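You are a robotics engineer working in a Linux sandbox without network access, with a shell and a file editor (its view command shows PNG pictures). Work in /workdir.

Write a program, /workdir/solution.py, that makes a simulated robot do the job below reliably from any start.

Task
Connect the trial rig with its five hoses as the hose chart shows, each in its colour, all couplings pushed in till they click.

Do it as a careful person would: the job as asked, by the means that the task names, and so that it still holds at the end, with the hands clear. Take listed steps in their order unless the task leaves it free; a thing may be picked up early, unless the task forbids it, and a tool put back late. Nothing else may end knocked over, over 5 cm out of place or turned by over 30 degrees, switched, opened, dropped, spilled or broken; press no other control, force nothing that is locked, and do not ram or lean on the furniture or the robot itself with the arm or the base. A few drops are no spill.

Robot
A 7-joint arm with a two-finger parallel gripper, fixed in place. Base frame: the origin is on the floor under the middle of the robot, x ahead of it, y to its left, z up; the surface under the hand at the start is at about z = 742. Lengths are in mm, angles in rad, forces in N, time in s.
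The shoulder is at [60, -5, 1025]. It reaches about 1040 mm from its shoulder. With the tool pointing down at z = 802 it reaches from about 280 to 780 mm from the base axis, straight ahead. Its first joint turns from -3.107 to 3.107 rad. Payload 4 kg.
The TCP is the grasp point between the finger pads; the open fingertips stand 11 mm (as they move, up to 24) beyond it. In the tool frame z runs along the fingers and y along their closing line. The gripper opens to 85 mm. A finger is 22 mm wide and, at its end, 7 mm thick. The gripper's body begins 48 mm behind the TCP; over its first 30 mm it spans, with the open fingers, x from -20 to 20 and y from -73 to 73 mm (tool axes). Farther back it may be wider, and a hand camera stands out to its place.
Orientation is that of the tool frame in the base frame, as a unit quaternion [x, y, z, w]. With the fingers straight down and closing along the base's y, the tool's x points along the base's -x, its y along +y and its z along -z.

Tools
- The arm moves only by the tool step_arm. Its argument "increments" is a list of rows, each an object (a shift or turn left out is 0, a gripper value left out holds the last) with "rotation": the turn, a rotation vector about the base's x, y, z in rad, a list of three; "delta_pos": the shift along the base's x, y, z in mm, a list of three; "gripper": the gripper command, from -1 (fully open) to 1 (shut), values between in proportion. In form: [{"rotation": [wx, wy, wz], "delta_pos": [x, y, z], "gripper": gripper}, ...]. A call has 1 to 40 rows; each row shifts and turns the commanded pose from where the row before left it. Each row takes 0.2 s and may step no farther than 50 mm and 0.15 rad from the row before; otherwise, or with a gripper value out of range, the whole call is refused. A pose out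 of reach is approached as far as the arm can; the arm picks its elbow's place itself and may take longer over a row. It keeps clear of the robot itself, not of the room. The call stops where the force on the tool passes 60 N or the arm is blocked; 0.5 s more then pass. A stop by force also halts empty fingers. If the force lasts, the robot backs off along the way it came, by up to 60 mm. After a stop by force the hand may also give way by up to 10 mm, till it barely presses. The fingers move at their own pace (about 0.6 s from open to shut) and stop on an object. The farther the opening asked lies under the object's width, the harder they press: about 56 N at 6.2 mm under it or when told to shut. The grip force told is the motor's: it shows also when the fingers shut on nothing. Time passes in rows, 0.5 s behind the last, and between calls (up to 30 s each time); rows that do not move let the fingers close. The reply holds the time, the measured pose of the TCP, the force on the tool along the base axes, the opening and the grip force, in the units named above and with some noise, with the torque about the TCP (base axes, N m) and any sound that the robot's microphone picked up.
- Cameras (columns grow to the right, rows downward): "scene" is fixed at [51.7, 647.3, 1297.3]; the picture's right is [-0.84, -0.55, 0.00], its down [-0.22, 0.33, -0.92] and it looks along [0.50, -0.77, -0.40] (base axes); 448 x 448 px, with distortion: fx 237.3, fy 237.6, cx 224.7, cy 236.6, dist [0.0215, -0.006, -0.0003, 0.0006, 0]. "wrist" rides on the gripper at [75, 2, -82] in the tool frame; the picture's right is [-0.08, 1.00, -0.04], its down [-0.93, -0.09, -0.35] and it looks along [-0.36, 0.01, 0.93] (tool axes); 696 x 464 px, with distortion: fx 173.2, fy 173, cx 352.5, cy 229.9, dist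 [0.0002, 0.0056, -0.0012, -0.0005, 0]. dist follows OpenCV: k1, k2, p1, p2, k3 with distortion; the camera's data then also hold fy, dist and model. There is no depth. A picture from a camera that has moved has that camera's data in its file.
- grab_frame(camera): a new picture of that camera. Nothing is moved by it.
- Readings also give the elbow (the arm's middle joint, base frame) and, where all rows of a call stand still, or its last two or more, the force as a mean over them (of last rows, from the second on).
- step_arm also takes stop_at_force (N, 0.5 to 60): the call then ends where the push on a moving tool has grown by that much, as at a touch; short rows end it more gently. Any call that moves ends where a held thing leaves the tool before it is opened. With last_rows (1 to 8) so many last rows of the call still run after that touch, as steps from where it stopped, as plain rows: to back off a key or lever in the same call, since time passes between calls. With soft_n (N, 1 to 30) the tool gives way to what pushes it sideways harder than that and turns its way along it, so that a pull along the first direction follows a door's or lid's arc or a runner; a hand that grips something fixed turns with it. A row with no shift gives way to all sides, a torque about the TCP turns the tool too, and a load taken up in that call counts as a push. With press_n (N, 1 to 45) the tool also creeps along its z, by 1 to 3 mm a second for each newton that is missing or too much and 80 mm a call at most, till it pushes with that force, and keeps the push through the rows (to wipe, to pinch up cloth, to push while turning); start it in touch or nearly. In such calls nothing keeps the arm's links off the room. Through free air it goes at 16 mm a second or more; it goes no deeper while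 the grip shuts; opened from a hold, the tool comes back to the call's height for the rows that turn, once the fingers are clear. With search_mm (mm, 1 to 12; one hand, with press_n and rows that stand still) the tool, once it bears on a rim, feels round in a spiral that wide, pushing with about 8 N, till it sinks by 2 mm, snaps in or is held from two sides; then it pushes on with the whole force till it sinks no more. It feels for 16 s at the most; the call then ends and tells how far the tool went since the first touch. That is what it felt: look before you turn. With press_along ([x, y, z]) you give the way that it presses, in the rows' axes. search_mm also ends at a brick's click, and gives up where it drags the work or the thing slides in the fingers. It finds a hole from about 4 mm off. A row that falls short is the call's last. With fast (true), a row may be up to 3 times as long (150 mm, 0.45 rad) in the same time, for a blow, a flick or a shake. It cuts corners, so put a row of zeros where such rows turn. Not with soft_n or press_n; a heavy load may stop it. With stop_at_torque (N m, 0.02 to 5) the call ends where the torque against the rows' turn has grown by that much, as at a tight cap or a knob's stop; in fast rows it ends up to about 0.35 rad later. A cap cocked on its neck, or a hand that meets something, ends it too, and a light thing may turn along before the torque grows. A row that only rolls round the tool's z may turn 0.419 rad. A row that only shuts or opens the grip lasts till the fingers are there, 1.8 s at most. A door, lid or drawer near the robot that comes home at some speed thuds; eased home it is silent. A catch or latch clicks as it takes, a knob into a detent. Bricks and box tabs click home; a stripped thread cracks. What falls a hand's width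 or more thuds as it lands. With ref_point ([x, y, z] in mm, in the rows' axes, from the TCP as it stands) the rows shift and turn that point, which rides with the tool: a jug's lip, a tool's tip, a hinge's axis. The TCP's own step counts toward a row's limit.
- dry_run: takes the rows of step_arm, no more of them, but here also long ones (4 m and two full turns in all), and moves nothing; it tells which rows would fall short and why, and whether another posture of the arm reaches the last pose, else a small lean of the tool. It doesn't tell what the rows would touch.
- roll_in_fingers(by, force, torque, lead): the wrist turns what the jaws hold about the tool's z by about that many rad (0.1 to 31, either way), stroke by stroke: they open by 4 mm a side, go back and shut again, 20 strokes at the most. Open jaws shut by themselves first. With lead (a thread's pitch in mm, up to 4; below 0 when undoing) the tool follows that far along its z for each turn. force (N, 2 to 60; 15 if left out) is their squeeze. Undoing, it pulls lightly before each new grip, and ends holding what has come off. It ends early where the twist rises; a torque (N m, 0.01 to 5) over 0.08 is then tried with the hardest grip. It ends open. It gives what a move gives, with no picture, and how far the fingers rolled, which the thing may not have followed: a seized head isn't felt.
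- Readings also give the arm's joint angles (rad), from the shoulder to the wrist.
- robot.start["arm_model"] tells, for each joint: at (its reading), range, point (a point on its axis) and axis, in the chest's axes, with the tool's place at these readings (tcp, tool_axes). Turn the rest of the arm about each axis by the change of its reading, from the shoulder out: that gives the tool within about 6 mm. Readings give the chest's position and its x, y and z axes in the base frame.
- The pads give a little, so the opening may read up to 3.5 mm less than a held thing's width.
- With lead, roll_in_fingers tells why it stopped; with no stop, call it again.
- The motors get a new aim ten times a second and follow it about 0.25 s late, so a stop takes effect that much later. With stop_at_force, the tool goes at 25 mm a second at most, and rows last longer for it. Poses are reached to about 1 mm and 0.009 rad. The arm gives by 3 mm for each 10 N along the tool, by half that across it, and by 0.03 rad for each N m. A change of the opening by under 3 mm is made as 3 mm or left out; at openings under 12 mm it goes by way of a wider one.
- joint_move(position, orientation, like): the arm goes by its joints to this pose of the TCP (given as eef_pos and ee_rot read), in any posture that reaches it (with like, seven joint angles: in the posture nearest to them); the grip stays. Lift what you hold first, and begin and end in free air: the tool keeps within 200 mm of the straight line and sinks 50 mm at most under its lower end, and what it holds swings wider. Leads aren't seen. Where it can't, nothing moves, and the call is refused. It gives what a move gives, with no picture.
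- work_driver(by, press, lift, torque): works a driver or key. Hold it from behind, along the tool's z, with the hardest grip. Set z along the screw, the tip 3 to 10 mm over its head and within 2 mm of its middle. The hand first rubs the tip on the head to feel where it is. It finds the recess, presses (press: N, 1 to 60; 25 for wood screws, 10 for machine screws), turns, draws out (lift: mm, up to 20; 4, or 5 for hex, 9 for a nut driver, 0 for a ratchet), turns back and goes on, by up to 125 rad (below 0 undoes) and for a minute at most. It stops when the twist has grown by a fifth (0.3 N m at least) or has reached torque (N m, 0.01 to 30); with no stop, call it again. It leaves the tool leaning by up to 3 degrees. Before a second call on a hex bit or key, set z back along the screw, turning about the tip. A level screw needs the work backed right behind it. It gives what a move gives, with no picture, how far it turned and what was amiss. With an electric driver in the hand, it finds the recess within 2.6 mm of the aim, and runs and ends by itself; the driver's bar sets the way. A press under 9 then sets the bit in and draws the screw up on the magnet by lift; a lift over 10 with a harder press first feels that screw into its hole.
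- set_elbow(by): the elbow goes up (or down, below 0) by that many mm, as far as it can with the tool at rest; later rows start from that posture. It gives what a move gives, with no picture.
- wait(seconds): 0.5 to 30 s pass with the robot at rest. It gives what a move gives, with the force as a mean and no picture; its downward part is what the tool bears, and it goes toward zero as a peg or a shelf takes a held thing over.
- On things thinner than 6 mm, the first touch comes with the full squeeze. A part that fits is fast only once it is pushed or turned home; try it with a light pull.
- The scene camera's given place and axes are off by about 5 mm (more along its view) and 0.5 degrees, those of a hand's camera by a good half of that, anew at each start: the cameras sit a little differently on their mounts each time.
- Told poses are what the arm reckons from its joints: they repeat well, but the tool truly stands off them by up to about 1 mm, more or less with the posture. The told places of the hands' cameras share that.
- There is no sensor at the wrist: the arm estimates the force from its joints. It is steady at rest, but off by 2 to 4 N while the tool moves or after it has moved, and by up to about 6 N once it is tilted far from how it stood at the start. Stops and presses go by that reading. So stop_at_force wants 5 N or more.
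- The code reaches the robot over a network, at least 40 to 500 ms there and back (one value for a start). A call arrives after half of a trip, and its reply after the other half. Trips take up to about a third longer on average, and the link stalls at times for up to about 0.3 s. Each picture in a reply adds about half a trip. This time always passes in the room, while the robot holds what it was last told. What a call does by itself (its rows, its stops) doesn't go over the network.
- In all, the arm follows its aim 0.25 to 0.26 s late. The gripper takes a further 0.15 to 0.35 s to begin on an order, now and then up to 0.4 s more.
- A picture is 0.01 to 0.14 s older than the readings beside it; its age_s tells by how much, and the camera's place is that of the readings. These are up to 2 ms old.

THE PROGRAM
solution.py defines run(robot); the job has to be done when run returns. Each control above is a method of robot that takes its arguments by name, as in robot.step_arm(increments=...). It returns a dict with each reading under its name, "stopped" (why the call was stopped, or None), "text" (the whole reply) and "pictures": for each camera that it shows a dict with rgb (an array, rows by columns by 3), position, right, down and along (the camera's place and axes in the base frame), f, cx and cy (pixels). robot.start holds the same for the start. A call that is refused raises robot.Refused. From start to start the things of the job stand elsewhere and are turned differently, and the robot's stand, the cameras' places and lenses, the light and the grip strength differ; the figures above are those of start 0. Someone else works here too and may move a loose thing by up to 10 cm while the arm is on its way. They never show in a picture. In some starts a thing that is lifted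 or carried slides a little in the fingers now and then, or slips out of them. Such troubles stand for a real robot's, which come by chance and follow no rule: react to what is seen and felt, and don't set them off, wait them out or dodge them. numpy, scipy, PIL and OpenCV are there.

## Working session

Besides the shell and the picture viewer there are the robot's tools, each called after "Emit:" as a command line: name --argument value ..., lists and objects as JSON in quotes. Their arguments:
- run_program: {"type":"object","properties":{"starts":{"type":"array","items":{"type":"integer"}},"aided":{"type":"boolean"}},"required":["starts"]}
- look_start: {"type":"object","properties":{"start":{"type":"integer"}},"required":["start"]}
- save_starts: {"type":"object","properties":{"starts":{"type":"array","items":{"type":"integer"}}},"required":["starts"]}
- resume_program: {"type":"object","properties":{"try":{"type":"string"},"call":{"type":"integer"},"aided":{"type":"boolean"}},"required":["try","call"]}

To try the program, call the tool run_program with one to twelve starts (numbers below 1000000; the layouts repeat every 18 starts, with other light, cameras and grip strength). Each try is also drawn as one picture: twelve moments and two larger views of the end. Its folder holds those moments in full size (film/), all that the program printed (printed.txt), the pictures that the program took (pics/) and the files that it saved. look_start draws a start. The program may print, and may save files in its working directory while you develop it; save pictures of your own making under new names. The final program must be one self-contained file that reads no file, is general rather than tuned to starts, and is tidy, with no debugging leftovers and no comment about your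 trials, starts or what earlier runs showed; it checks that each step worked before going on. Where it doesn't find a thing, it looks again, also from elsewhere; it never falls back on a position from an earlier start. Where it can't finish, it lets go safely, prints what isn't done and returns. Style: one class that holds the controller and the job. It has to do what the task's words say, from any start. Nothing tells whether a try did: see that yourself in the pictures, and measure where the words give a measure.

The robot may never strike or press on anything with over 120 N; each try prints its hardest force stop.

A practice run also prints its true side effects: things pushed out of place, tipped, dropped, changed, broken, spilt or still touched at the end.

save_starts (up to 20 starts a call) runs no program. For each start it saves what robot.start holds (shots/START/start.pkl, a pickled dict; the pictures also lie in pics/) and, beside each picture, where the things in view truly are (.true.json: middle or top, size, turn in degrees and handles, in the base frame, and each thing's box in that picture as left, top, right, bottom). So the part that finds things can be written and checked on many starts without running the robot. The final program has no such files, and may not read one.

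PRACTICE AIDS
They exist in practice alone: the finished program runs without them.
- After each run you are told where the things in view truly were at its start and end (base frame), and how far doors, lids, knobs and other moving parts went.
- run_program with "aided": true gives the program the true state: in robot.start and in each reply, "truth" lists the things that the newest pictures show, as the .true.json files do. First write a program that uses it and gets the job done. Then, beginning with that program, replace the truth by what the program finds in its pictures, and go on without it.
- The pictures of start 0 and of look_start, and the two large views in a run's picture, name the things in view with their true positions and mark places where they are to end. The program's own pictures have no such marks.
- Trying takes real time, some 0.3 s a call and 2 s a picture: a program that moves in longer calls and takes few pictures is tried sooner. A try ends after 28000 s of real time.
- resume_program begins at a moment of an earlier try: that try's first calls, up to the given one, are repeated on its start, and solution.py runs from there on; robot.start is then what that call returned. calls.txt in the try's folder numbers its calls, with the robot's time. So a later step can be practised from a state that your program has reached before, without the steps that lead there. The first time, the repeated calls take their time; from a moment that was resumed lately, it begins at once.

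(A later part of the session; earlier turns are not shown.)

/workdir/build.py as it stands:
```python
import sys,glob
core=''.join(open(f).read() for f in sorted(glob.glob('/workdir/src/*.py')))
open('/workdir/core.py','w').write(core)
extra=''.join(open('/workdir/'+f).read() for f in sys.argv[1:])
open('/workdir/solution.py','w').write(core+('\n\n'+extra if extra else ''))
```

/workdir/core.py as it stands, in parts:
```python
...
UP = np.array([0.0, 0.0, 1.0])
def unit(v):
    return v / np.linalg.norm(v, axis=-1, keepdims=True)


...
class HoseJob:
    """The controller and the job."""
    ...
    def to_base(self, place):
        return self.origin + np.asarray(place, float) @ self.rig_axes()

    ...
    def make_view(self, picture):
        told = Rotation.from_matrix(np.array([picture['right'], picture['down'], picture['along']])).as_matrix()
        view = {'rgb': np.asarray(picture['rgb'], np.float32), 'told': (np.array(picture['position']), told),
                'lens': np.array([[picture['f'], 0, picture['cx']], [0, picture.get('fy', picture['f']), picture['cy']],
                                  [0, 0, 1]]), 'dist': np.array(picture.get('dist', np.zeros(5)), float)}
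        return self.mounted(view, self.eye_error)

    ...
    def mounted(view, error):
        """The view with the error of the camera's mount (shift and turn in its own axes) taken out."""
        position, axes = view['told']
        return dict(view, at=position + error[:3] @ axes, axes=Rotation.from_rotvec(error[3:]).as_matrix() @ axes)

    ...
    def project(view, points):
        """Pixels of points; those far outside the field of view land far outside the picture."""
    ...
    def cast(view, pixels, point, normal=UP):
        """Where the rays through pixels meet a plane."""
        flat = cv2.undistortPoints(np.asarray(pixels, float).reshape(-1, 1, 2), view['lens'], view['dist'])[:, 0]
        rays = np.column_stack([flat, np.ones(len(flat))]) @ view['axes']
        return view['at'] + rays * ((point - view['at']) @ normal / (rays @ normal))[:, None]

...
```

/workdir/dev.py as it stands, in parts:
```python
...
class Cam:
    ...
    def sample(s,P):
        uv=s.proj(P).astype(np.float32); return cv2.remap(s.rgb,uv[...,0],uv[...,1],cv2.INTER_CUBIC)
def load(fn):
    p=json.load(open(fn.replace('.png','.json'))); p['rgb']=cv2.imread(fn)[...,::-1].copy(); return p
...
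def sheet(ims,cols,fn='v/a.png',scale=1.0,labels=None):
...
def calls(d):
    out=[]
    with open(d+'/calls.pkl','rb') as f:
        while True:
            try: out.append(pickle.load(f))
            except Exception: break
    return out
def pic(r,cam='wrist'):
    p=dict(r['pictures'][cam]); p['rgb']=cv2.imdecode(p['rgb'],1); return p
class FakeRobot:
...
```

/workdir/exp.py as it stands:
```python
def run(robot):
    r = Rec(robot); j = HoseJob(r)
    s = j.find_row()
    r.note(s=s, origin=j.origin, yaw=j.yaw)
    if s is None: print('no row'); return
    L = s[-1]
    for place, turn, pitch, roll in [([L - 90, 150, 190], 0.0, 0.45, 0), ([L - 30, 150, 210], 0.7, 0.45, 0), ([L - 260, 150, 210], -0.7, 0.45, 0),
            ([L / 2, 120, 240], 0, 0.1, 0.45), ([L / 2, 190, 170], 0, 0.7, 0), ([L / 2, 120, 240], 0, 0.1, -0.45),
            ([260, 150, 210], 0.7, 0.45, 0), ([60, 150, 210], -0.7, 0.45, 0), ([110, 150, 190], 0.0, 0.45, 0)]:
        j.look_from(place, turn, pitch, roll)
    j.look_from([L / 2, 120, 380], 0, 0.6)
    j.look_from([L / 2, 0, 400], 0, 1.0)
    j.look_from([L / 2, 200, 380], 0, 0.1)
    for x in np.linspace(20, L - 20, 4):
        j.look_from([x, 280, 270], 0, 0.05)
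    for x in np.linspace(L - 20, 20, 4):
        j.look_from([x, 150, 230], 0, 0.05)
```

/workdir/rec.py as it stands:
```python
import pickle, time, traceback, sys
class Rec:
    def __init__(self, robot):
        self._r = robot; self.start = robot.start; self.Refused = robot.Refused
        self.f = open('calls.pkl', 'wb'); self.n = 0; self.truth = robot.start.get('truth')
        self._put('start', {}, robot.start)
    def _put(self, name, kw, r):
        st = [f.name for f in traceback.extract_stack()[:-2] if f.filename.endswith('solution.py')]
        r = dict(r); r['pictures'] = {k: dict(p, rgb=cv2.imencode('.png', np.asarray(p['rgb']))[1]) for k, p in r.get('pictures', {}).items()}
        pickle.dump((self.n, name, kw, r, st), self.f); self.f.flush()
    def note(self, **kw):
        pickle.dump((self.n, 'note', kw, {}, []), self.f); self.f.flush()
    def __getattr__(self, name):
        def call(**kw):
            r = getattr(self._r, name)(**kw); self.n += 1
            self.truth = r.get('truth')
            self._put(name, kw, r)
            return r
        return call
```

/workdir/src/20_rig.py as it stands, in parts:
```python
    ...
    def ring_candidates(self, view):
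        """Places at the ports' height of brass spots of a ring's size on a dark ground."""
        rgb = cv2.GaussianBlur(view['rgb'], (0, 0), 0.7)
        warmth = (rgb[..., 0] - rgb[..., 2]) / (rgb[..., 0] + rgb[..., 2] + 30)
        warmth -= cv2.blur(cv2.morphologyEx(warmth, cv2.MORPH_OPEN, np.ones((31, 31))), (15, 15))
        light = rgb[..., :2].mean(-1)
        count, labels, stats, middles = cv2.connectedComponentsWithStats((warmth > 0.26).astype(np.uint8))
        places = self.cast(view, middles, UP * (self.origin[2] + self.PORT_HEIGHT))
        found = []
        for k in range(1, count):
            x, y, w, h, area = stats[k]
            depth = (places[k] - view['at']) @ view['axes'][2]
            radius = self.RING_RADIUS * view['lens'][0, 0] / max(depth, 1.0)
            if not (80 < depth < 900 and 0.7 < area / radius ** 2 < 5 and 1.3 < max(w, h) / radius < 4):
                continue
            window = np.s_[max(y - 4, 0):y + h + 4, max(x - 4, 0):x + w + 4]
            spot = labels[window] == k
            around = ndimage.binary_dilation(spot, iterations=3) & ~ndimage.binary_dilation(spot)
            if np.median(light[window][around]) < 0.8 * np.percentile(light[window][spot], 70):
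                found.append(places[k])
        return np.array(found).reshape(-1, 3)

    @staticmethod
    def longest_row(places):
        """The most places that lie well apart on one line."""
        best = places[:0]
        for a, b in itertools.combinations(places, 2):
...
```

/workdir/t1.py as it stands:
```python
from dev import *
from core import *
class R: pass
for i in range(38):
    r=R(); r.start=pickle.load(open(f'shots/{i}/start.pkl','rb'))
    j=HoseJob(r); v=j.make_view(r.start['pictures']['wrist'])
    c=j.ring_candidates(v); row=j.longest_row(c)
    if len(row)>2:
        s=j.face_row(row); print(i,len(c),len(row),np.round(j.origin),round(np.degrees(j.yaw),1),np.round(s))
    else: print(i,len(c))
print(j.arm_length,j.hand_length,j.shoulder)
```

View /workdir/v/a.png

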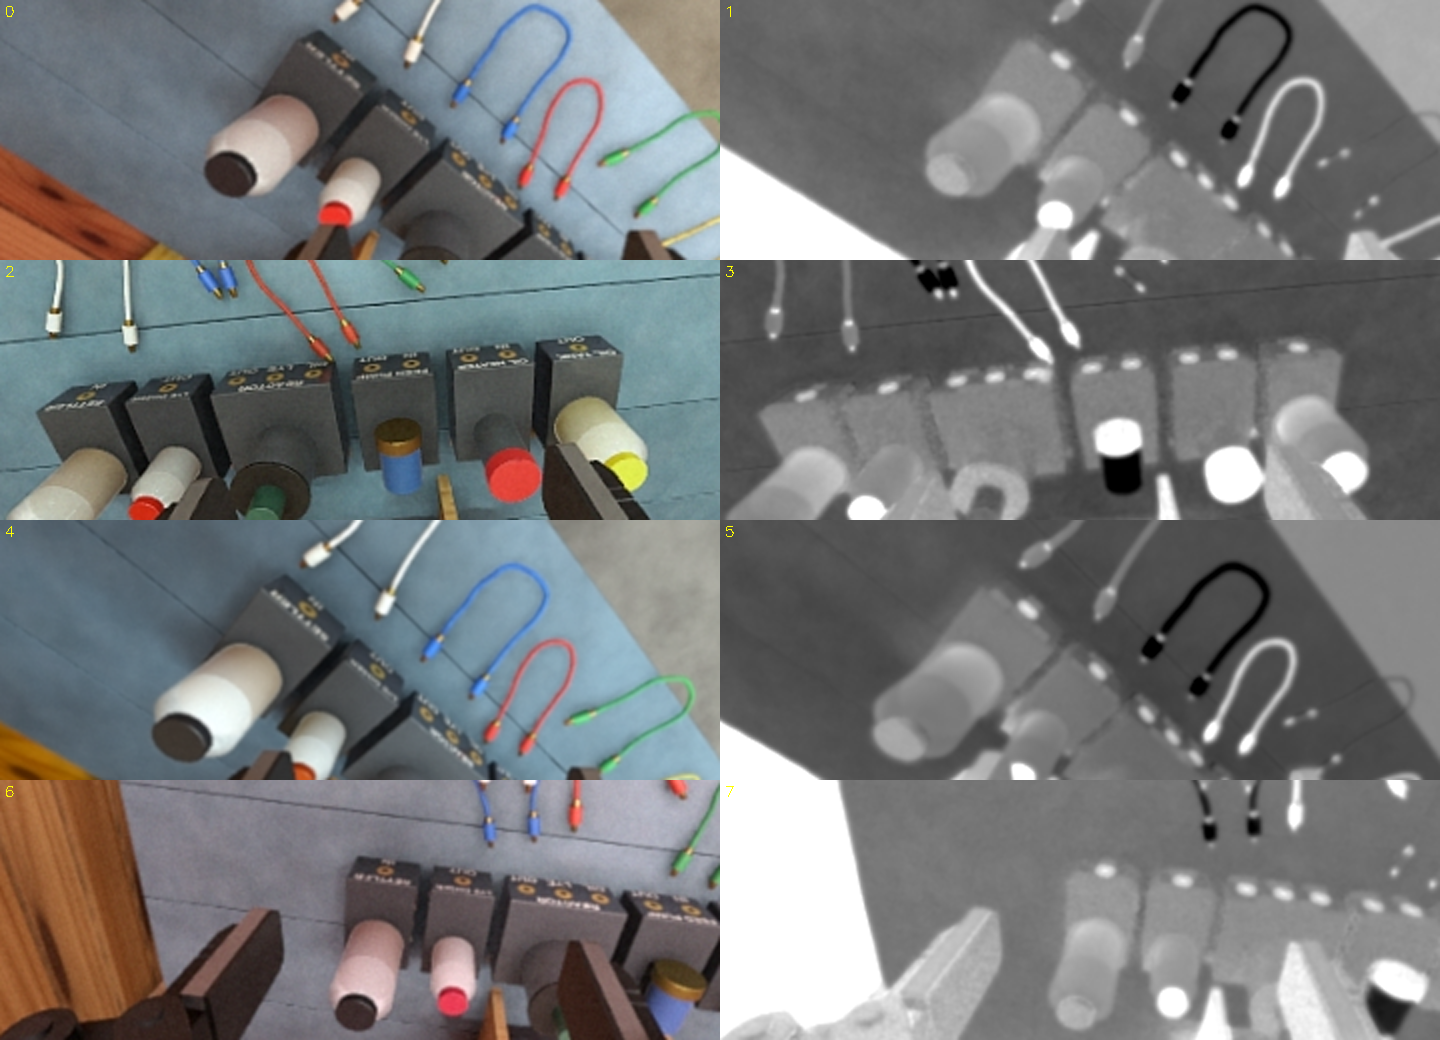

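```bash
cd /workdir; python3 - <<'EOF'
p='src/20_rig.py'; s=open(p).read()
a=s.index("        warmth -= cv2.blur"); b=s.index("    @staticmethod\n    def longest_row")
s=s[:a]+'''        light = rgb[..., :2].mean(-1)
        found = []
        for level in (0.22, 0.15, 0.08, 0.3):
            count, labels, stats, middles = cv2.connectedComponentsWithStats((warmth > level).astype(np.uint8))
            places = self.cast(view, middles, UP * (self.origin[2] + self.PORT_HEIGHT))
            for k in range(1, count):
                x, y, w, h, area = stats[k]
                depth = (places[k] - view['at']) @ view['axes'][2]
                radius = self.RING_RADIUS * view['lens'][0, 0] / max(depth, 1.0)
                if not (80 < depth < 900 and 0.8 < area / radius ** 2 < 5 and 1.4 < max(w, h) / radius < 4):
                    continue
                window = np.s_[max(y - 4, 0):y + h + 4, max(x - 4, 0):x + w + 4]
                spot = labels[window] == k
                around = ndimage.binary_dilation(spot, iterations=3) & ~ndimage.binary_dilation(spot)
                if (np.median(light[window][around]) < 0.85 * np.percentile(light[window][spot], 70)
                        and np.median(warmth[window][around]) < np.percentile(warmth[window][spot], 70) - 0.13
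                        and all(np.linalg.norm(places[k] - other) > 15 for other in found)):
                    found.append(places[k])
        return np.array(found).reshape(-1, 3)

'''+s[b:]
open(p,'w').write(s)
EOF
python3 build.py rec.py exp.py; python3 t1.py | awk '{printf "%s:%s/%s ", $1,$2,$3}'
```

```text
0:15/10 1:14/10 2:15/10 3:11/8 4:11/7 5:7/7 6:11/8 7:11/9 8:10/10 9:13/8 10:13/10 11:15/10 12:15/10 13:14/10 14:11/9 15:12/10 16:10/9 17:14/10 18:6/5 19:10/9 20:12/8 21:11/9 22:11/8 23:11/9 24:15/10 25:12/8 26:9/9 27:13/8 28:13/9 29:12/8 30:14/10 31:16/10 32:10/8 33:11/8 34:12/9 35:14/10 36:8/5 37:12/10 735.2682684059305:309.50201937951874/[ 
```

Emit:
run_program --starts '[0,1,13,22,26,28]' --aided true

```text
start 0: the program crashed; ended at 0 s after 1 calls; force stops 0; side effects: none; picture: runs/008_start0/film.png
truly, at the start (base frame, mm): yellow hose middle [729.0, 117.0, 746.0]; yellow coupling middle [836.0, 87.0, 751.0], turned -125.0 degrees; yellow coupling middle [750.0, 5.0, 751.0], turned -151.0 degrees; green hose middle [551.0, 29.0, 746.0]; green coupling middle [651.0, -14.0, 751.0], turned -129.0 degrees; green coupling middle [570.0, -76.0, 751.0], turned -150.0 degrees; red hose middle [520.0, -142.0, 746.0]; red coupling middle [622.0, -145.0, 751.0], turned -109.0 degrees; red coupling middle [602.0, -202.0, 751.0], turned -109.0 degrees; blue hose middle [420.0, -209.0, 746.0]; blue coupling middle [526.0, -229.0, 751.0], turned -119.0 degrees; blue coupling middle [475.0, -296.0, 751.0], turned -123.0 degrees; white hose middle [317.0, -339.0, 746.0]; white coupling middle [420.0, -356.0, 751.0], turned -117.0 degrees; white coupling middle [367.0, -437.0, 751.0], turned -146.0 degrees
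truly, at the end (base frame, mm): yellow hose middle [729.0, 117.0, 746.0]; yellow coupling middle [836.0, 87.0, 751.0], turned -125.0 degrees; yellow coupling middle [750.0, 5.0, 751.0], turned -151.0 degrees; green hose middle [551.0, 29.0, 746.0]; green coupling middle [651.0, -14.0, 751.0], turned -129.0 degrees; green coupling middle [570.0, -76.0, 751.0], turned -150.0 degrees; red hose middle [520.0, -142.0, 746.0]; red coupling middle [622.0, -145.0, 751.0], turned -109.0 degrees; red coupling middle [602.0, -202.0, 751.0], turned -109.0 degrees; blue hose middle [420.0, -209.0, 746.0]; blue coupling middle [526.0, -229.0, 751.0], turned -119.0 degrees; blue coupling middle [475.0, -296.0, 751.0], turned -123.0 degrees; white hose middle [317.0, -339.0, 746.0]; white coupling middle [420.0, -356.0, 751.0], turned -117.0 degrees; white coupling middle [367.0, -437.0, 751.0], turned -146.0 degrees
Traceback (most recent call last):
  File "solution.py", line 265, in run
    s = j.find_row()
  File "solution.py", line 228, in find_row
    self.take_posture(np.array([380.0, 100.0, self.origin[2] + 300]), hand_axes(0.0, 0.3))
    ~~~~~~~~~~~~~~~~~^^^^^^^^^^^^^^^^^^^^^^^^^^^^^^^^^^^^^^^^^^^^^^^^^^^^^^^^^^^^^^^^^^^^^
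  File "solution.py", line 105, in take_posture
    self.reading = self.robot.joint_move(position=position.tolist(), like=self.POSTURE,
                   ~~~~~~~~~~~~~~~~~~~~~^^^^^^^^^^^^^^^^^^^^^^^^^^^^^^^^^^^^^^^^^^^^^^^
  File "solution.py", line 258, in call
    r = getattr(self._r, name)(**kw); self.n += 1
Refused: it found no way there; nothing moved

start 1: the program ran to its end; ended at 80 s after 45 calls; force stops 0; side effects: none; picture: runs/008_start1/film.png
truly, at the start (base frame, mm): yellow hose middle [354.0, 472.0, 741.0]; yellow coupling middle [426.0, 560.0, 745.0], turned -57.0 degrees; yellow coupling middle [462.0, 447.0, 745.0], turned -83.0 degrees; green hose middle [432.0, 353.0, 741.0]; green coupling middle [530.0, 378.0, 745.0], turned -90.0 degrees; green coupling middle [524.0, 340.0, 745.0], turned -79.0 degrees; red hose middle [347.0, 211.0, 741.0]; red coupling middle [440.0, 273.0, 745.0], turned -73.0 degrees; red coupling middle [444.0, 157.0, 745.0], turned -103.0 degrees; blue hose middle [412.0, 75.0, 743.0]; blue coupling middle [511.0, 106.0, 745.0], turned -89.0 degrees; blue coupling middle [505.0, 38.0, 745.0], turned -94.0 degrees; white hose middle [418.0, 13.0, 743.0]; white coupling middle [515.0, -6.0, 746.0], turned -119.0 degrees; white coupling middle [488.0, -62.0, 745.0], turned -120.0 degrees
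truly, at the end (base frame, mm): yellow hose middle [354.0, 472.0, 741.0]; yellow coupling middle [426.0, 560.0, 745.0], turned -57.0 degrees; yellow coupling middle [462.0, 447.0, 745.0], turned -83.0 degrees; green hose middle [432.0, 353.0, 741.0]; green coupling middle [530.0, 378.0, 745.0], turned -90.0 degrees; green coupling middle [524.0, 340.0, 745.0], turned -79.0 degrees; red hose middle [347.0, 211.0, 741.0]; red coupling middle [440.0, 273.0, 745.0], turned -73.0 degrees; red coupling middle [444.0, 157.0, 745.0], turned -103.0 degrees; blue hose middle [412.0, 75.0, 743.0]; blue coupling middle [511.0, 106.0, 745.0], turned -89.0 degrees; white hose middle [418.0, 13.0, 743.0]

start 13: the program ran to its end; ended at 67 s after 45 calls; force stops 0; side effects: none; picture: runs/008_start13/film.png
truly, at the start (base frame, mm): yellow hose middle [452.0, 502.0, 753.0]; yellow coupling middle [554.0, 499.0, 757.0], turned -119.0 degrees; yellow coupling middle [528.0, 431.0, 757.0], turned -109.0 degrees; green hose middle [431.0, 321.0, 753.0]; green coupling middle [532.0, 327.0, 757.0], turned -104.0 degrees; green coupling middle [517.0, 268.0, 757.0], turned -104.0 degrees; red hose middle [351.0, 132.0, 753.0]; red coupling middle [410.0, 229.0, 757.0], turned -51.0 degrees; red coupling middle [463.0, 111.0, 757.0], turned -82.0 degrees; blue hose middle [399.0, 10.0, 756.0]; blue coupling middle [484.0, 59.0, 757.0], turned -77.0 degrees; blue coupling middle [497.0, 1.0, 757.0], turned -77.0 degrees; white hose middle [318.0, 11.0, 753.0]; white coupling middle [414.0, 43.0, 757.0], turned -89.0 degrees; white coupling middle [415.0, -17.0, 757.0], turned -89.0 degrees
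truly, at the end (base frame, mm): yellow hose middle [452.0, 502.0, 753.0]; yellow coupling middle [554.0, 499.0, 757.0], turned -119.0 degrees; yellow coupling middle [528.0, 431.0, 757.0], turned -109.0 degrees; green hose middle [431.0, 321.0, 753.0]; green coupling middle [532.0, 327.0, 757.0], turned -104.0 degrees; green coupling middle [517.0, 268.0, 757.0], turned -104.0 degrees; red hose middle [351.0, 132.0, 753.0]; red coupling middle [410.0, 229.0, 757.0], turned -51.0 degrees; red coupling middle [463.0, 111.0, 757.0], turned -82.0 degrees; blue hose middle [399.0, 10.0, 756.0]; blue coupling middle [484.0, 59.0, 757.0], turned -77.0 degrees; blue coupling middle [497.0, 1.0, 757.0], turned -77.0 degrees; white hose middle [318.0, 11.0, 753.0]; white coupling middle [414.0, 43.0, 757.0], turned -89.0 degrees; white coupling middle [415.0, -17.0, 757.0], turned -89.0 degrees

start 22: the program ran to its end; ended at 64 s after 45 calls; force stops 0; side effects: none; picture: runs/008_start22/film.png
truly, at the start (base frame, mm): yellow hose middle [528.0, 464.0, 736.0]; yellow coupling middle [631.0, 428.0, 740.0], turned -128.0 degrees; yellow coupling middle [551.0, 356.0, 740.0], turned -151.0 degrees; green hose middle [568.0, 224.0, 736.0]; green coupling middle [645.0, 305.0, 740.0], turned -66.0 degrees; green coupling middle [671.0, 208.0, 740.0], turned -66.0 degrees; red hose middle [539.0, 96.0, 736.0]; red coupling middle [637.0, 125.0, 740.0], turned -91.0 degrees; red coupling middle [635.0, 65.0, 740.0], turned -91.0 degrees; blue hose middle [505.0, -11.0, 736.0]; blue coupling middle [598.0, 29.0, 740.0], turned -84.0 degrees; blue coupling middle [604.0, -31.0, 740.0], turned -84.0 degrees; white hose middle [596.0, -44.0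, 739.0]; white coupling middle [648.0, -129.0, 740.0], turned -168.0 degrees; white coupling middle [597.0, -144.0, 740.0], turned -161.0 degrees
truly, at the end (base frame, mm): yellow hose middle [528.0, 464.0, 736.0]; yellow coupling middle [631.0, 428.0, 740.0], turned -128.0 degrees; yellow coupling middle [551.0, 356.0, 740.0], turned -151.0 degrees; green hose middle [568.0, 224.0, 736.0]; green coupling middle [645.0, 305.0, 740.0], turned -66.0 degrees; green coupling middle [671.0, 208.0, 740.0], turned -66.0 degrees; red hose middle [539.0, 96.0, 736.0]; red coupling middle [637.0, 125.0, 740.0], turned -91.0 degrees; red coupling middle [635.0, 65.0, 740.0], turned -91.0 degrees; blue hose middle [505.0, -11.0, 736.0]; blue coupling middle [598.0, 29.0, 740.0], turned -84.0 degrees; blue coupling middle [604.0, -31.0, 740.0], turned -84.0 degrees; white hose middle [596.0, -44.0, 739.0]

start 26: the program ran to its end; ended at 64 s after 45 calls; force stops 0; side effects: none; picture: runs/008_start26/film.png
truly, at the start (base frame, mm): yellow hose middle [365.0, 407.0, 751.0]; yellow coupling middle [452.0, 454.0, 755.0], turned -79.0 degrees; yellow coupling middle [465.0, 410.0, 755.0], turned -71.0 degrees; green hose middle [329.0, 299.0, 756.0]; green coupling middle [420.0, 307.0, 756.0], turned 107.0 degrees; green coupling middle [420.0, 277.0, 757.0], turned 65.0 degrees; red hose middle [414.0, 139.0, 751.0]; red coupling middle [496.0, 200.0, 755.0], turned -71.0 degrees; red coupling middle [516.0, 143.0, 755.0], turned -71.0 degrees; blue hose middle [435.0, -56.0, 753.0]; blue coupling middle [489.0, 25.0, 755.0], turned -52.0 degrees; blue coupling middle [526.0, -10.0, 755.0], turned -47.0 degrees; white hose middle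 [469.0, -95.0, 753.0]; white coupling middle [569.0, -91.0, 756.0], turned -104.0 degrees; white coupling middle [561.0, -129.0, 755.0], turned -92.0 degrees
truly, at the end (base frame, mm): yellow hose middle [365.0, 407.0, 751.0]; yellow coupling middle [452.0, 454.0, 755.0], turned -79.0 degrees; yellow coupling middle [465.0, 410.0, 755.0], turned -71.0 degrees; green hose middle [329.0, 299.0, 756.0]; green coupling middle [420.0, 307.0, 756.0], turned 107.0 degrees; green coupling middle [420.0, 277.0, 757.0], turned 65.0 degrees; red hose middle [414.0, 139.0, 751.0]; red coupling middle [496.0, 200.0, 755.0], turned -71.0 degrees; red coupling middle [516.0, 143.0, 755.0], turned -71.0 degrees; blue hose middle [435.0, -56.0, 753.0]; blue coupling middle [489.0, 25.0, 755.0], turned -52.0 degrees; blue coupling middle [526.0, -10.0, 755.0], turned -47.0 degrees; white hose middle [469.0, -95.0, 753.0]; white coupling middle [569.0, -91.0, 756.0], turned -104.0 degrees; white coupling middle [561.0, -129.0, 755.0], turned -92.0 degrees

start 28: the program ran to its end; ended at 79 s after 45 calls; force stops 0; side effects: none; picture: runs/008_start28/film.png
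truly, at the start (base frame, mm): yellow hose middle [304.0, 366.0, 737.0]; yellow coupling middle [369.0, 445.0, 741.0], turned -59.0 degrees; yellow coupling middle [413.0, 362.0, 741.0], turned -86.0 degrees; green hose middle [374.0, 194.0, 737.0]; green coupling middle [427.0, 275.0, 741.0], turned -53.0 degrees; green coupling middle [462.0, 242.0, 741.0], turned -44.0 degrees; red hose middle [449.0, 95.0, 737.0]; red coupling middle [526.0, 159.0, 741.0], turned -68.0 degrees; red coupling middle [543.0, 117.0, 741.0], turned -58.0 degrees; blue hose middle [349.0, -13.0, 737.0]; blue coupling middle [441.0, 20.0, 741.0], turned -84.0 degrees; blue coupling middle [442.0, -3.0, 741.0], turned -67.0 degrees; white hose middle [396.0, -137.0, 737.0]; white coupling middle [499.0, -124.0, 741.0], turned -103.0 degrees; white coupling middle [472.0, -215.0, 741.0], turned -118.0 degrees
truly, at the end (base frame, mm): yellow hose middle [304.0, 366.0, 737.0]; yellow coupling middle [369.0, 445.0, 741.0], turned -59.0 degrees; yellow coupling middle [413.0, 362.0, 741.0], turned -86.0 degrees; green hose middle [374.0, 194.0, 737.0]; green coupling middle [427.0, 275.0, 741.0], turned -53.0 degrees; green coupling middle [462.0, 242.0, 741.0], turned -44.0 degrees; red hose middle [449.0, 95.0, 737.0]; red coupling middle [526.0, 159.0, 741.0], turned -68.0 degrees; red coupling middle [543.0, 117.0, 741.0], turned -58.0 degrees; blue hose middle [349.0, -13.0, 737.0]; blue coupling middle [441.0, 20.0, 741.0], turned -84.0 degrees; blue coupling middle [442.0, -3.0, 741.0], turned -67.0 degrees; white hose middle [396.0, -137.0, 737.0]; white coupling middle [499.0, -124.0, 741.0], turned -103.0 degrees; white coupling middle [472.0, -215.0, 741.0], turned -118.0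 degrees
```

```bash
cd /workdir; ls runs
```

```text
002_start1
004_start1
005_start1
005_start9
006_start4
007_start4
008_start0
008_start1
008_start13
008_start22
008_start26
008_start28
```

```bash
cd /workdir
python3 -c "
from dev import *
ims=[]
for st in [1,13,22,26,28]:
    cs=calls(f'runs/008_start{st}')
    P=[pic(c[3]) for c in cs if c[1]=='grab_frame']
    print(len(P),[ (np.round(c[2]['origin']),np.round(c[2]['s'])) for c in cs if c[1]=='note'], [c[3]['stopped'] for c in cs if c[3].get('stopped')])
    ims+=[P[k]['rgb'] for k in [3,11,12,15]]
sheet(ims,4,scale=0.62)
"
```

```text
22 [(array([568., 545., 740.]), array([  0.,  92., 143., 215., 264., 337., 386., 436., 523., 633.]))] []
22 [(array([591., 515., 740.]), array([  0.,  98., 152., 228., 281., 358., 410., 464., 556., 671.]))] []
22 [(array([692., 429., 740.]), array([ -0.,  88., 140., 208., 258., 326., 376., 426., 509., 615.]))] []
22 [(array([546., 516., 740.]), array([ -0.,  95., 150., 222., 277., 349., 403., 456., 546., 659.]))] []
22 [(array([552., 441., 740.]), array([  0.,  92., 141., 213., 262., 334., 383., 431., 519., 626.]))] []
```

View /workdir/v/a.png

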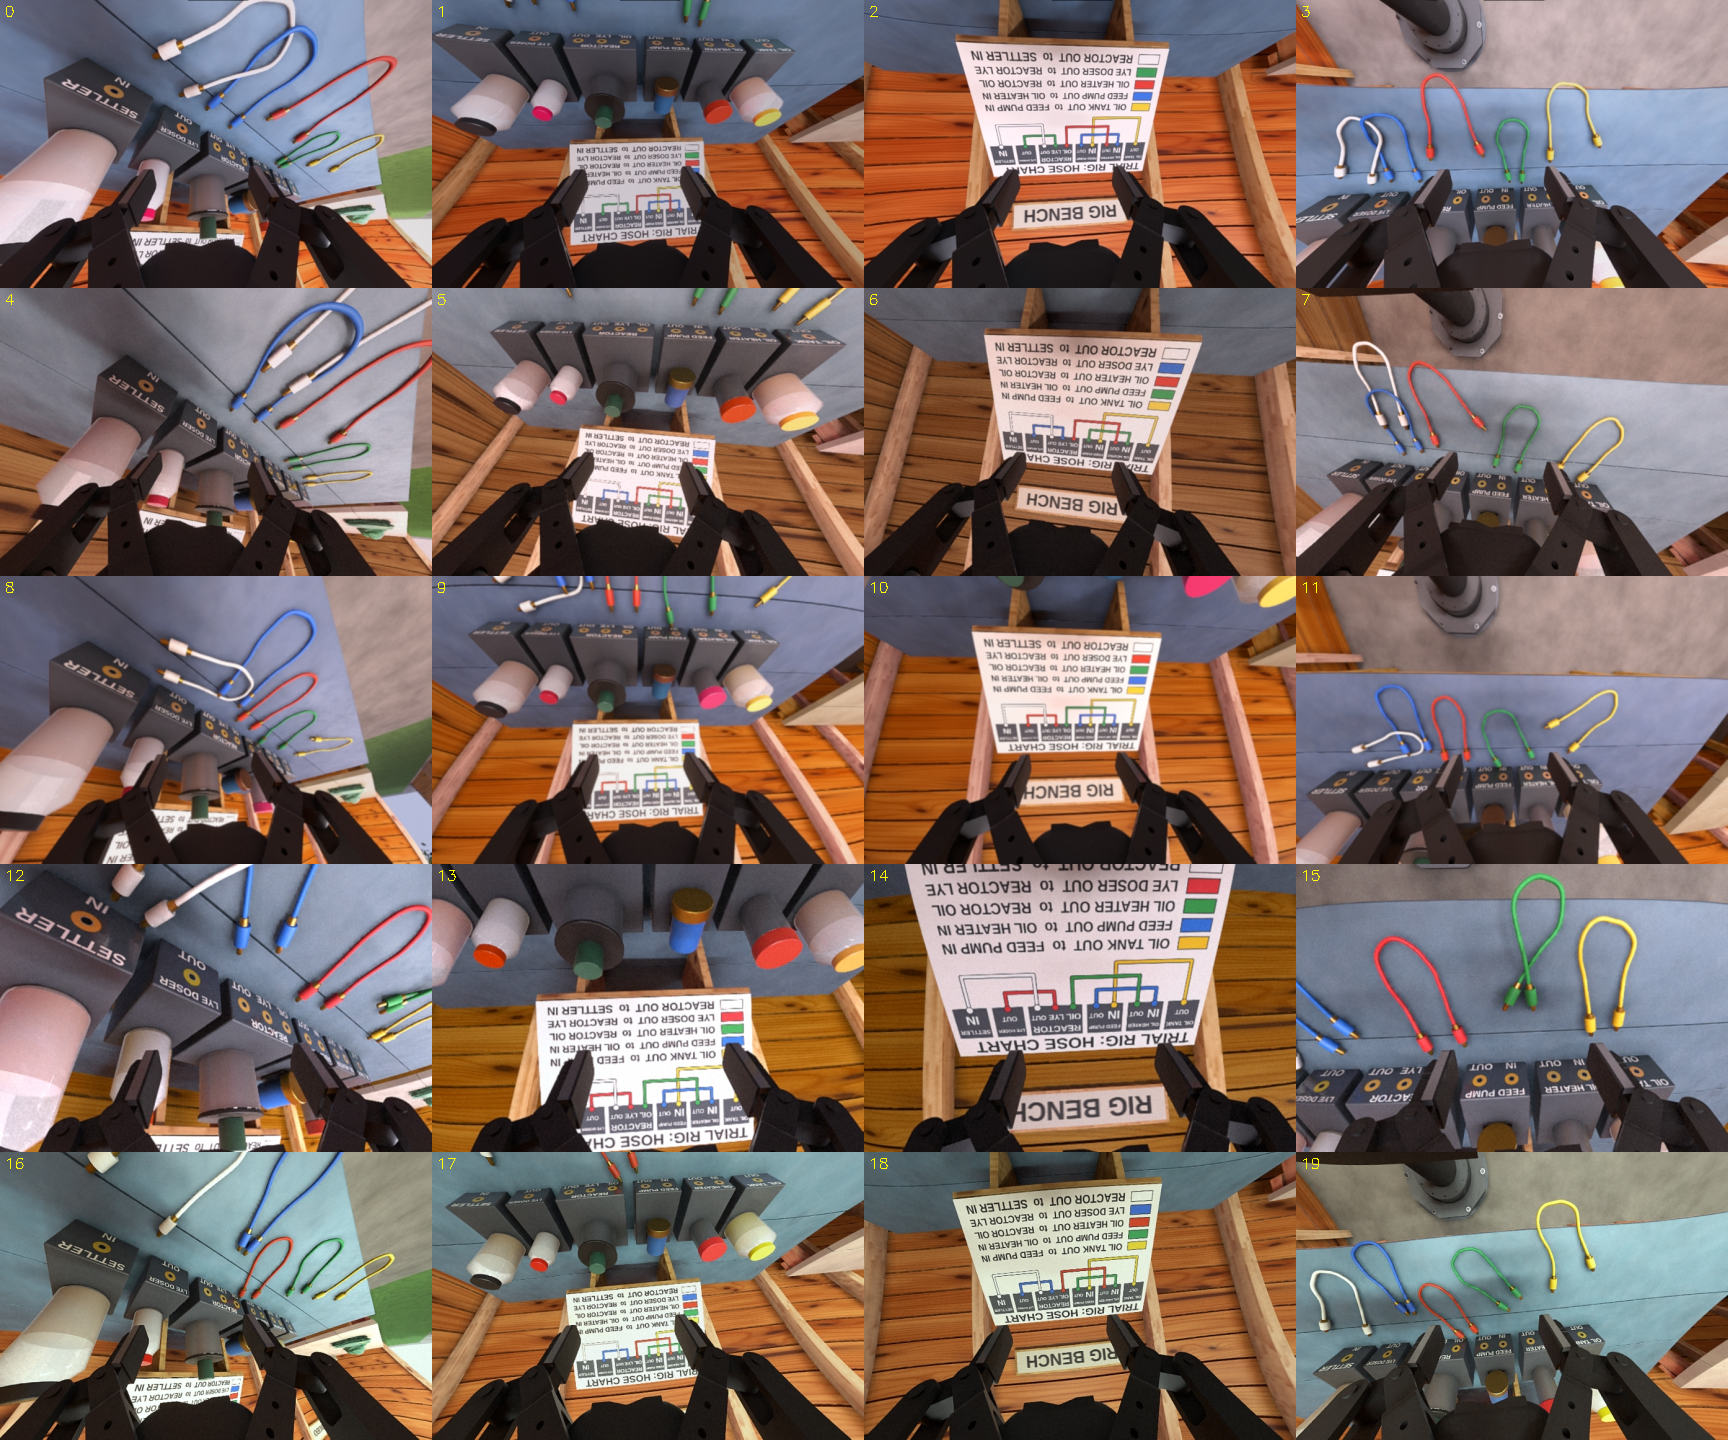

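```bash
cd /workdir; cat >> src/20_rig.py <<'EOF'
    def port_place(self, port):
        return np.array([self.ports[port], 0.0, self.PORT_HEIGHT])

    def sight_ring(self, view, port, reach):
        """The pixel of a port's middle, sought within reach mm of where it is expected, or None."""
        grid = np.arange(-reach - 15, reach + 15.1, 0.5)
        across, up = np.meshgrid(grid, grid)
        place = self.port_place(port)
        pixels = self.project(view, self.to_base(place + np.stack([across, 0 * up, up], -1)))
        rim = self.project(view, self.to_base(place + [[-14, 0, 0], [14, 0, 0], [0, 0, -14], [0, 0, 14]]))
        size = np.linalg.svd([rim[1] - rim[0], rim[3] - rim[2]])[1][1]
        off_axis = unit(self.to_base(place) - view['at']) @ view['axes'][2]
        if size < 8 or off_axis < 0.66 or rim.min() < 2 or (rim > np.array(view['rgb'].shape[1::-1]) - 3).any():
            return None
        patch = self.sample(view['rgb'] @ np.float32([1.0, 0.3, -0.7]), pixels)
        radius = np.hypot(across, up)[2 * reach:-2 * reach, 2 * reach:-2 * reach]
        ring = np.float32((radius > self.BORE_RADIUS) & (radius < self.RING_RADIUS))
        match = cv2.matchTemplate(patch, cv2.GaussianBlur(ring, (0, 0), 30 / size), cv2.TM_CCOEFF_NORMED)
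        i, k = np.unravel_index(match.argmax(), match.shape)
        if match[i, k] < 0.82 or not (0 < i < 4 * reach and 0 < k < 4 * reach):
            return None
        peak = [n + (a - c) / (2 * (a - 2 * b + c)) for n, (a, b, c) in
                ((k, match[i, k - 1:k + 2]), (i, match[i - 1:i + 2, k]))]
        return self.project(view, self.to_base(place + [peak[0] / 2 - reach, 0, peak[1] / 2 - reach]))

    def adjust(self, views, reach):
        """Fit the rig's frame, the ports and the camera's mount to the rings in all views."""
        views = [self.mounted(view, self.eye_error) for view in views]
        sights = [{port: pixel for port in range(self.PORTS)
                   if (pixel := self.sight_ring(view, port, reach)) is not None} for view in views]
        guess = np.r_[np.zeros(6), self.origin, self.yaw, self.ports[1:]]
        spread = np.r_[[2.5] * 3, [0.005] * 3, [20.0] * 3, 0.05, [20.0] * (self.PORTS - 1)]

        def misses(x):
            values = guess + x * spread
            self.eye_error, self.origin, self.yaw = values[:6], values[6:9], values[9]
            self.ports = np.r_[0.0, values[10:]]
            middles = self.to_base([self.port_place(port) for port in range(self.PORTS)])
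            return np.concatenate([0.3 * x] + [
                (self.project(self.mounted(view, self.eye_error), middles[list(seen)]) - list(seen.values())).ravel()
                for view, seen in zip(views, sights) if seen])

        left = misses(least_squares(misses, np.zeros(len(guess)), loss='soft_l1', f_scale=0.5).x)[len(guess):]
        counts = [sum(port in seen for seen in sights) for port in range(self.PORTS)]
        self.dbg = counts, left, sights
        return min(counts) >= 2 and np.median(np.abs(left)) < 0.7

EOF
python3 build.py; cat > t3.py <<'EOF'
from dev import *
from core import *
import time,sys
np.set_printoptions(suppress=True,linewidth=200)
def calib(d,verbose=False):
    cs=calls(d); j=HoseJob(FakeRobot(cs))
    n=[c[2] for c in cs if c[1]=='note'][0]
    j.origin,j.yaw,j.ports=n['origin'],n['yaw'],n['s']
    G=[c for c in cs if c[1]=='grab_frame']
    V=[j.make_view(pic(c[3])) for c in G]
    for reach in (20,12,5):
        t=time.time(); ok=j.adjust(V[1:-11],reach)
        if verbose: print(ok,j.dbg[0],np.round(np.percentile(np.abs(j.dbg[1]),[50,90,100]),2),np.round(j.eye_error[:3],1),np.round(np.degrees(j.eye_error[3:]),2),np.round(j.origin,1),round(np.degrees(j.yaw),2),round(time.time()-t,1))
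    return j,cs,[j.mounted(v,j.eye_error) for v in V],G
if __name__=='__main__':
  for st in [1,13,22,26,28]:
    j,cs,V,G=calib(f'runs/008_start{st}',True)
    tr=[t for t in cs[0][3]['truth'] if 'coupl' in t['name']]
    print('   ports',np.round(j.ports,1),'true z',np.median([t['foot_top_z'][0] for t in tr]),np.median([t['centre'][2] for t in tr]),tr[0]['size'])
EOF
python3 t3.py
```

```text
True [3, 5, 6, 7, 7, 6, 7, 6, 5, 3] [0.07 0.18 0.27] [-0.7  1.9 -0.7] [ 0.03  0.25 -0.39] [577.1 550.2 736.4] -0.69 0.3
True [3, 5, 6, 7, 8, 6, 7, 6, 5, 3] [0.07 0.19 0.26] [-0.7  1.9 -0.7] [ 0.03  0.25 -0.38] [577.1 550.2 736.5] -0.69 0.3
True [3, 5, 6, 7, 8, 6, 7, 6, 5, 3] [0.07 0.19 0.26] [-0.7  1.9 -0.7] [ 0.03  0.25 -0.38] [577.1 550.2 736.5] -0.69 0.2
   ports [  0.   94.1 145.7 219.  270.6 344.2 394.9 445.6 534.9 645. ] true z 737.0 745.0 [16.0, 16.0, 46.0]
True [3, 4, 5, 6, 7, 6, 7, 7, 5, 3] [0.06 0.19 0.31] [0.4 1.8 0.1] [ 0.05 -0.09  0.05] [582.8 503.6 749.9] -2.33 0.3
True [4, 4, 6, 6, 7, 6, 7, 7, 5, 3] [0.06 0.2  0.34] [0.4 1.8 0.1] [ 0.05 -0.09  0.06] [582.8 503.6 749.9] -2.33 0.2
True [4, 4, 6, 6, 7, 6, 7, 7, 5, 3] [0.06 0.19 0.34] [0.4 1.8 0.1] [ 0.05 -0.09  0.06] [582.8 503.6 749.9] -2.33 0.2
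   ports [  0.   93.9 145.9 218.8 270.8 343.7 394.8 446.  534.8 644.9] true z 749.0 757.0 [16.0, 16.0, 46.0]
True [3, 5, 6, 7, 9, 8, 7, 6, 5, 3] [0.07 0.22 0.37] [-3.4  1.7 -5.1] [-0.03 -0.09 -0.07] [701.9 442.  732.6] -2.19 0.3
True [3, 5, 5, 7, 9, 8, 7, 6, 5, 3] [0.09 0.21 0.37] [-3.4  1.6 -5. ] [-0.03 -0.09 -0.07] [701.9 442.  732.6] -2.19 0.2
True [3, 5, 5, 7, 9, 8, 7, 6, 5, 3] [0.09 0.22 0.38] [-3.4  1.6 -5. ] [-0.03 -0.09 -0.07] [701.9 442.  732.6] -2.19 0.2
   ports [  0.   93.4 146.6 218.3 271.4 342.6 394.9 447.2 535.  645.1] true z 732.0 740.0 [17.0, 17.0, 47.0]
True [4, 6, 6, 7, 7, 7, 7, 7, 6, 5] [0.1  0.32 1.04] [-3.6 -0.  -7.6] [-0.11  0.1  -0.26] [538.  505.4 748.6] 5.49 0.3
True [4, 6, 6, 7, 8, 8, 8, 7, 6, 5] [0.1  0.34 1.04] [-3.6 -0.  -7.6] [-0.1   0.1  -0.26] [538.  505.4 748.5] 5.48 0.2
True [4, 6, 6, 7, 8, 8, 8, 7, 6, 5] [0.1  0.34 1.07] [-3.6 -0.  -7.6] [-0.1   0.1  -0.26] [538.  505.4 748.5] 5.48 0.2
   ports [  0.   93.5 146.9 218.4 271.8 342.8 395.2 447.7 535.4 645.5] true z 746.0 755.0 [17.0, 17.0, 47.0]
True [3, 5, 6, 7, 7, 7, 7, 6, 5, 3] [0.08 0.23 0.4 ] [1.2 2.2 2.8] [ 0.22 -0.23  0.04] [563.  453.9 733.4] 0.22 0.3
True [3, 5, 6, 7, 7, 7, 7, 6, 5, 3] [0.08 0.23 0.38] [1.2 2.2 2.8] [ 0.23 -0.23  0.04] [563.1 453.9 733.4] 0.22 0.2
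True [3, 5, 6, 7, 7, 7, 7, 6, 5, 3] [0.08 0.24 0.41] [1.2 2.2 2.8] [ 0.23 -0.23  0.04] [563.1 453.9 733.4] 0.22 0.2
   ports [  0.   95.1 145.5 220.  270.4 345.8 395.3 444.9 535.7 645.7] true z 733.0 741.0 [16.0, 16.0, 45.0]
```

```bash
cd /workdir; cat > t4.py <<'EOF'
from t3 import *
j,cs,V,G=calib('runs/008_start1')
o=pickle.load(open('runs/004_start1/out.pkl','rb'))
ims=[]
def rect(v,r,x):
    p=np.array(r['eef_pos']);R=Rotation.from_quat(r['ee_rot']).as_matrix()
    ys,zs=np.meshgrid(np.arange(-90,90,1/4),np.arange(40,-70,-1/4))
    P=p+np.stack([ys*0+x,ys,zs],-1)@R.T
    m=(255*(j.sample(v['rgb'],j.project(v,P))/255)**0.55).astype(np.uint8)
    for y in range(-80,90,10): m[::3,(y+90)*4]=(0,255,255) if y==0 else (255,255,255)
    for z in range(30,-70,-10): m[(40-z)*4,::3]=(0,255,255) if z==0 else (255,255,255)
    return m
k=[i for i,c in enumerate(cs) if c[1]=='grab_frame'][11]
for x in (11,19):
    ims.append(rect(V[11],cs[k-1][3],x))
for i in (1,4):
    v=j.make_view(o[i][1]['pictures']['wrist']); print(o[i][0]['opening'])
    for x in (11,19): ims.append(rect(v,o[i][0],x))
sheet(ims,2)
EOF
python3 t4.py
```

```text
31.6
16.0
```

View /workdir/v/a.png

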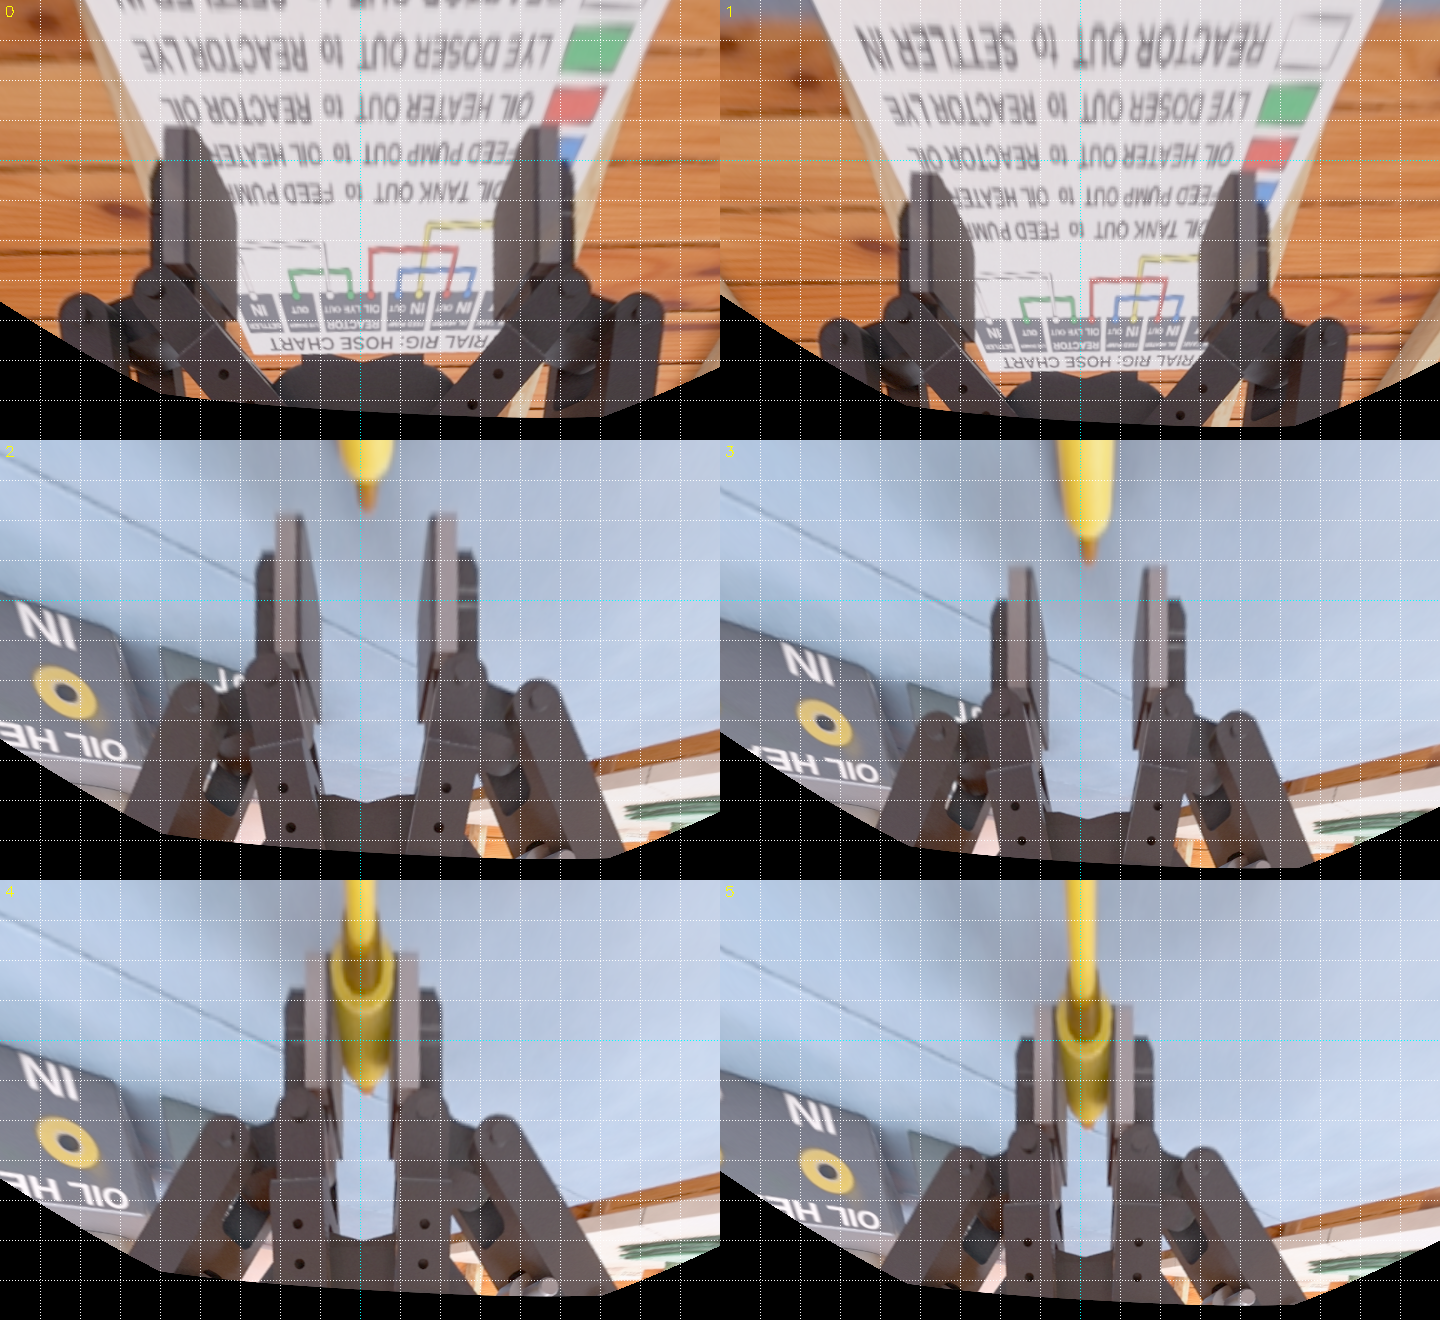

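```bash
cd /workdir
cat > t5.py <<'EOF'
from t3 import *
ims=[]
for st in [1,13,22,26,28]:
    j,cs,V,G=calib(f'runs/008_start{st}')
    plot=np.zeros((464,464,3),np.uint8)
    for v in V[-4:]:
        s,t=np.meshgrid(np.arange(-50,700,1.),np.arange(15,220,1.))
        px=j.project(v,j.to_base(np.stack([s,t,s*0],-1))).reshape(-1,2)
        px=px[(px[:,0]>0)&(px[:,0]<695)&(px[:,1]>0)&(px[:,1]<240)].astype(int)
        c=v['rgb'][px[:,1],px[:,0]]+10
        a=np.log(c[:,0]/c[:,1]);b=np.log(c[:,2]/c[:,1])
        X=np.clip(232+a*140,0,463).astype(int);Y=np.clip(180-b*140,0,463).astype(int)
        plot[Y,X]=c-10
    plot[180,::4]=255;plot[::4,232]=255
    for k in (-1,-.5,.5,1): plot[int(180-k*140),::10]=200;plot[::10,int(232+k*140)]=200
    ims+=[np.hstack([V[-4]['rgb'].astype(np.uint8)[:,140:540],plot])]
sheet(ims,2)
EOF
python3 t5.py
```

```text
(no output)
```

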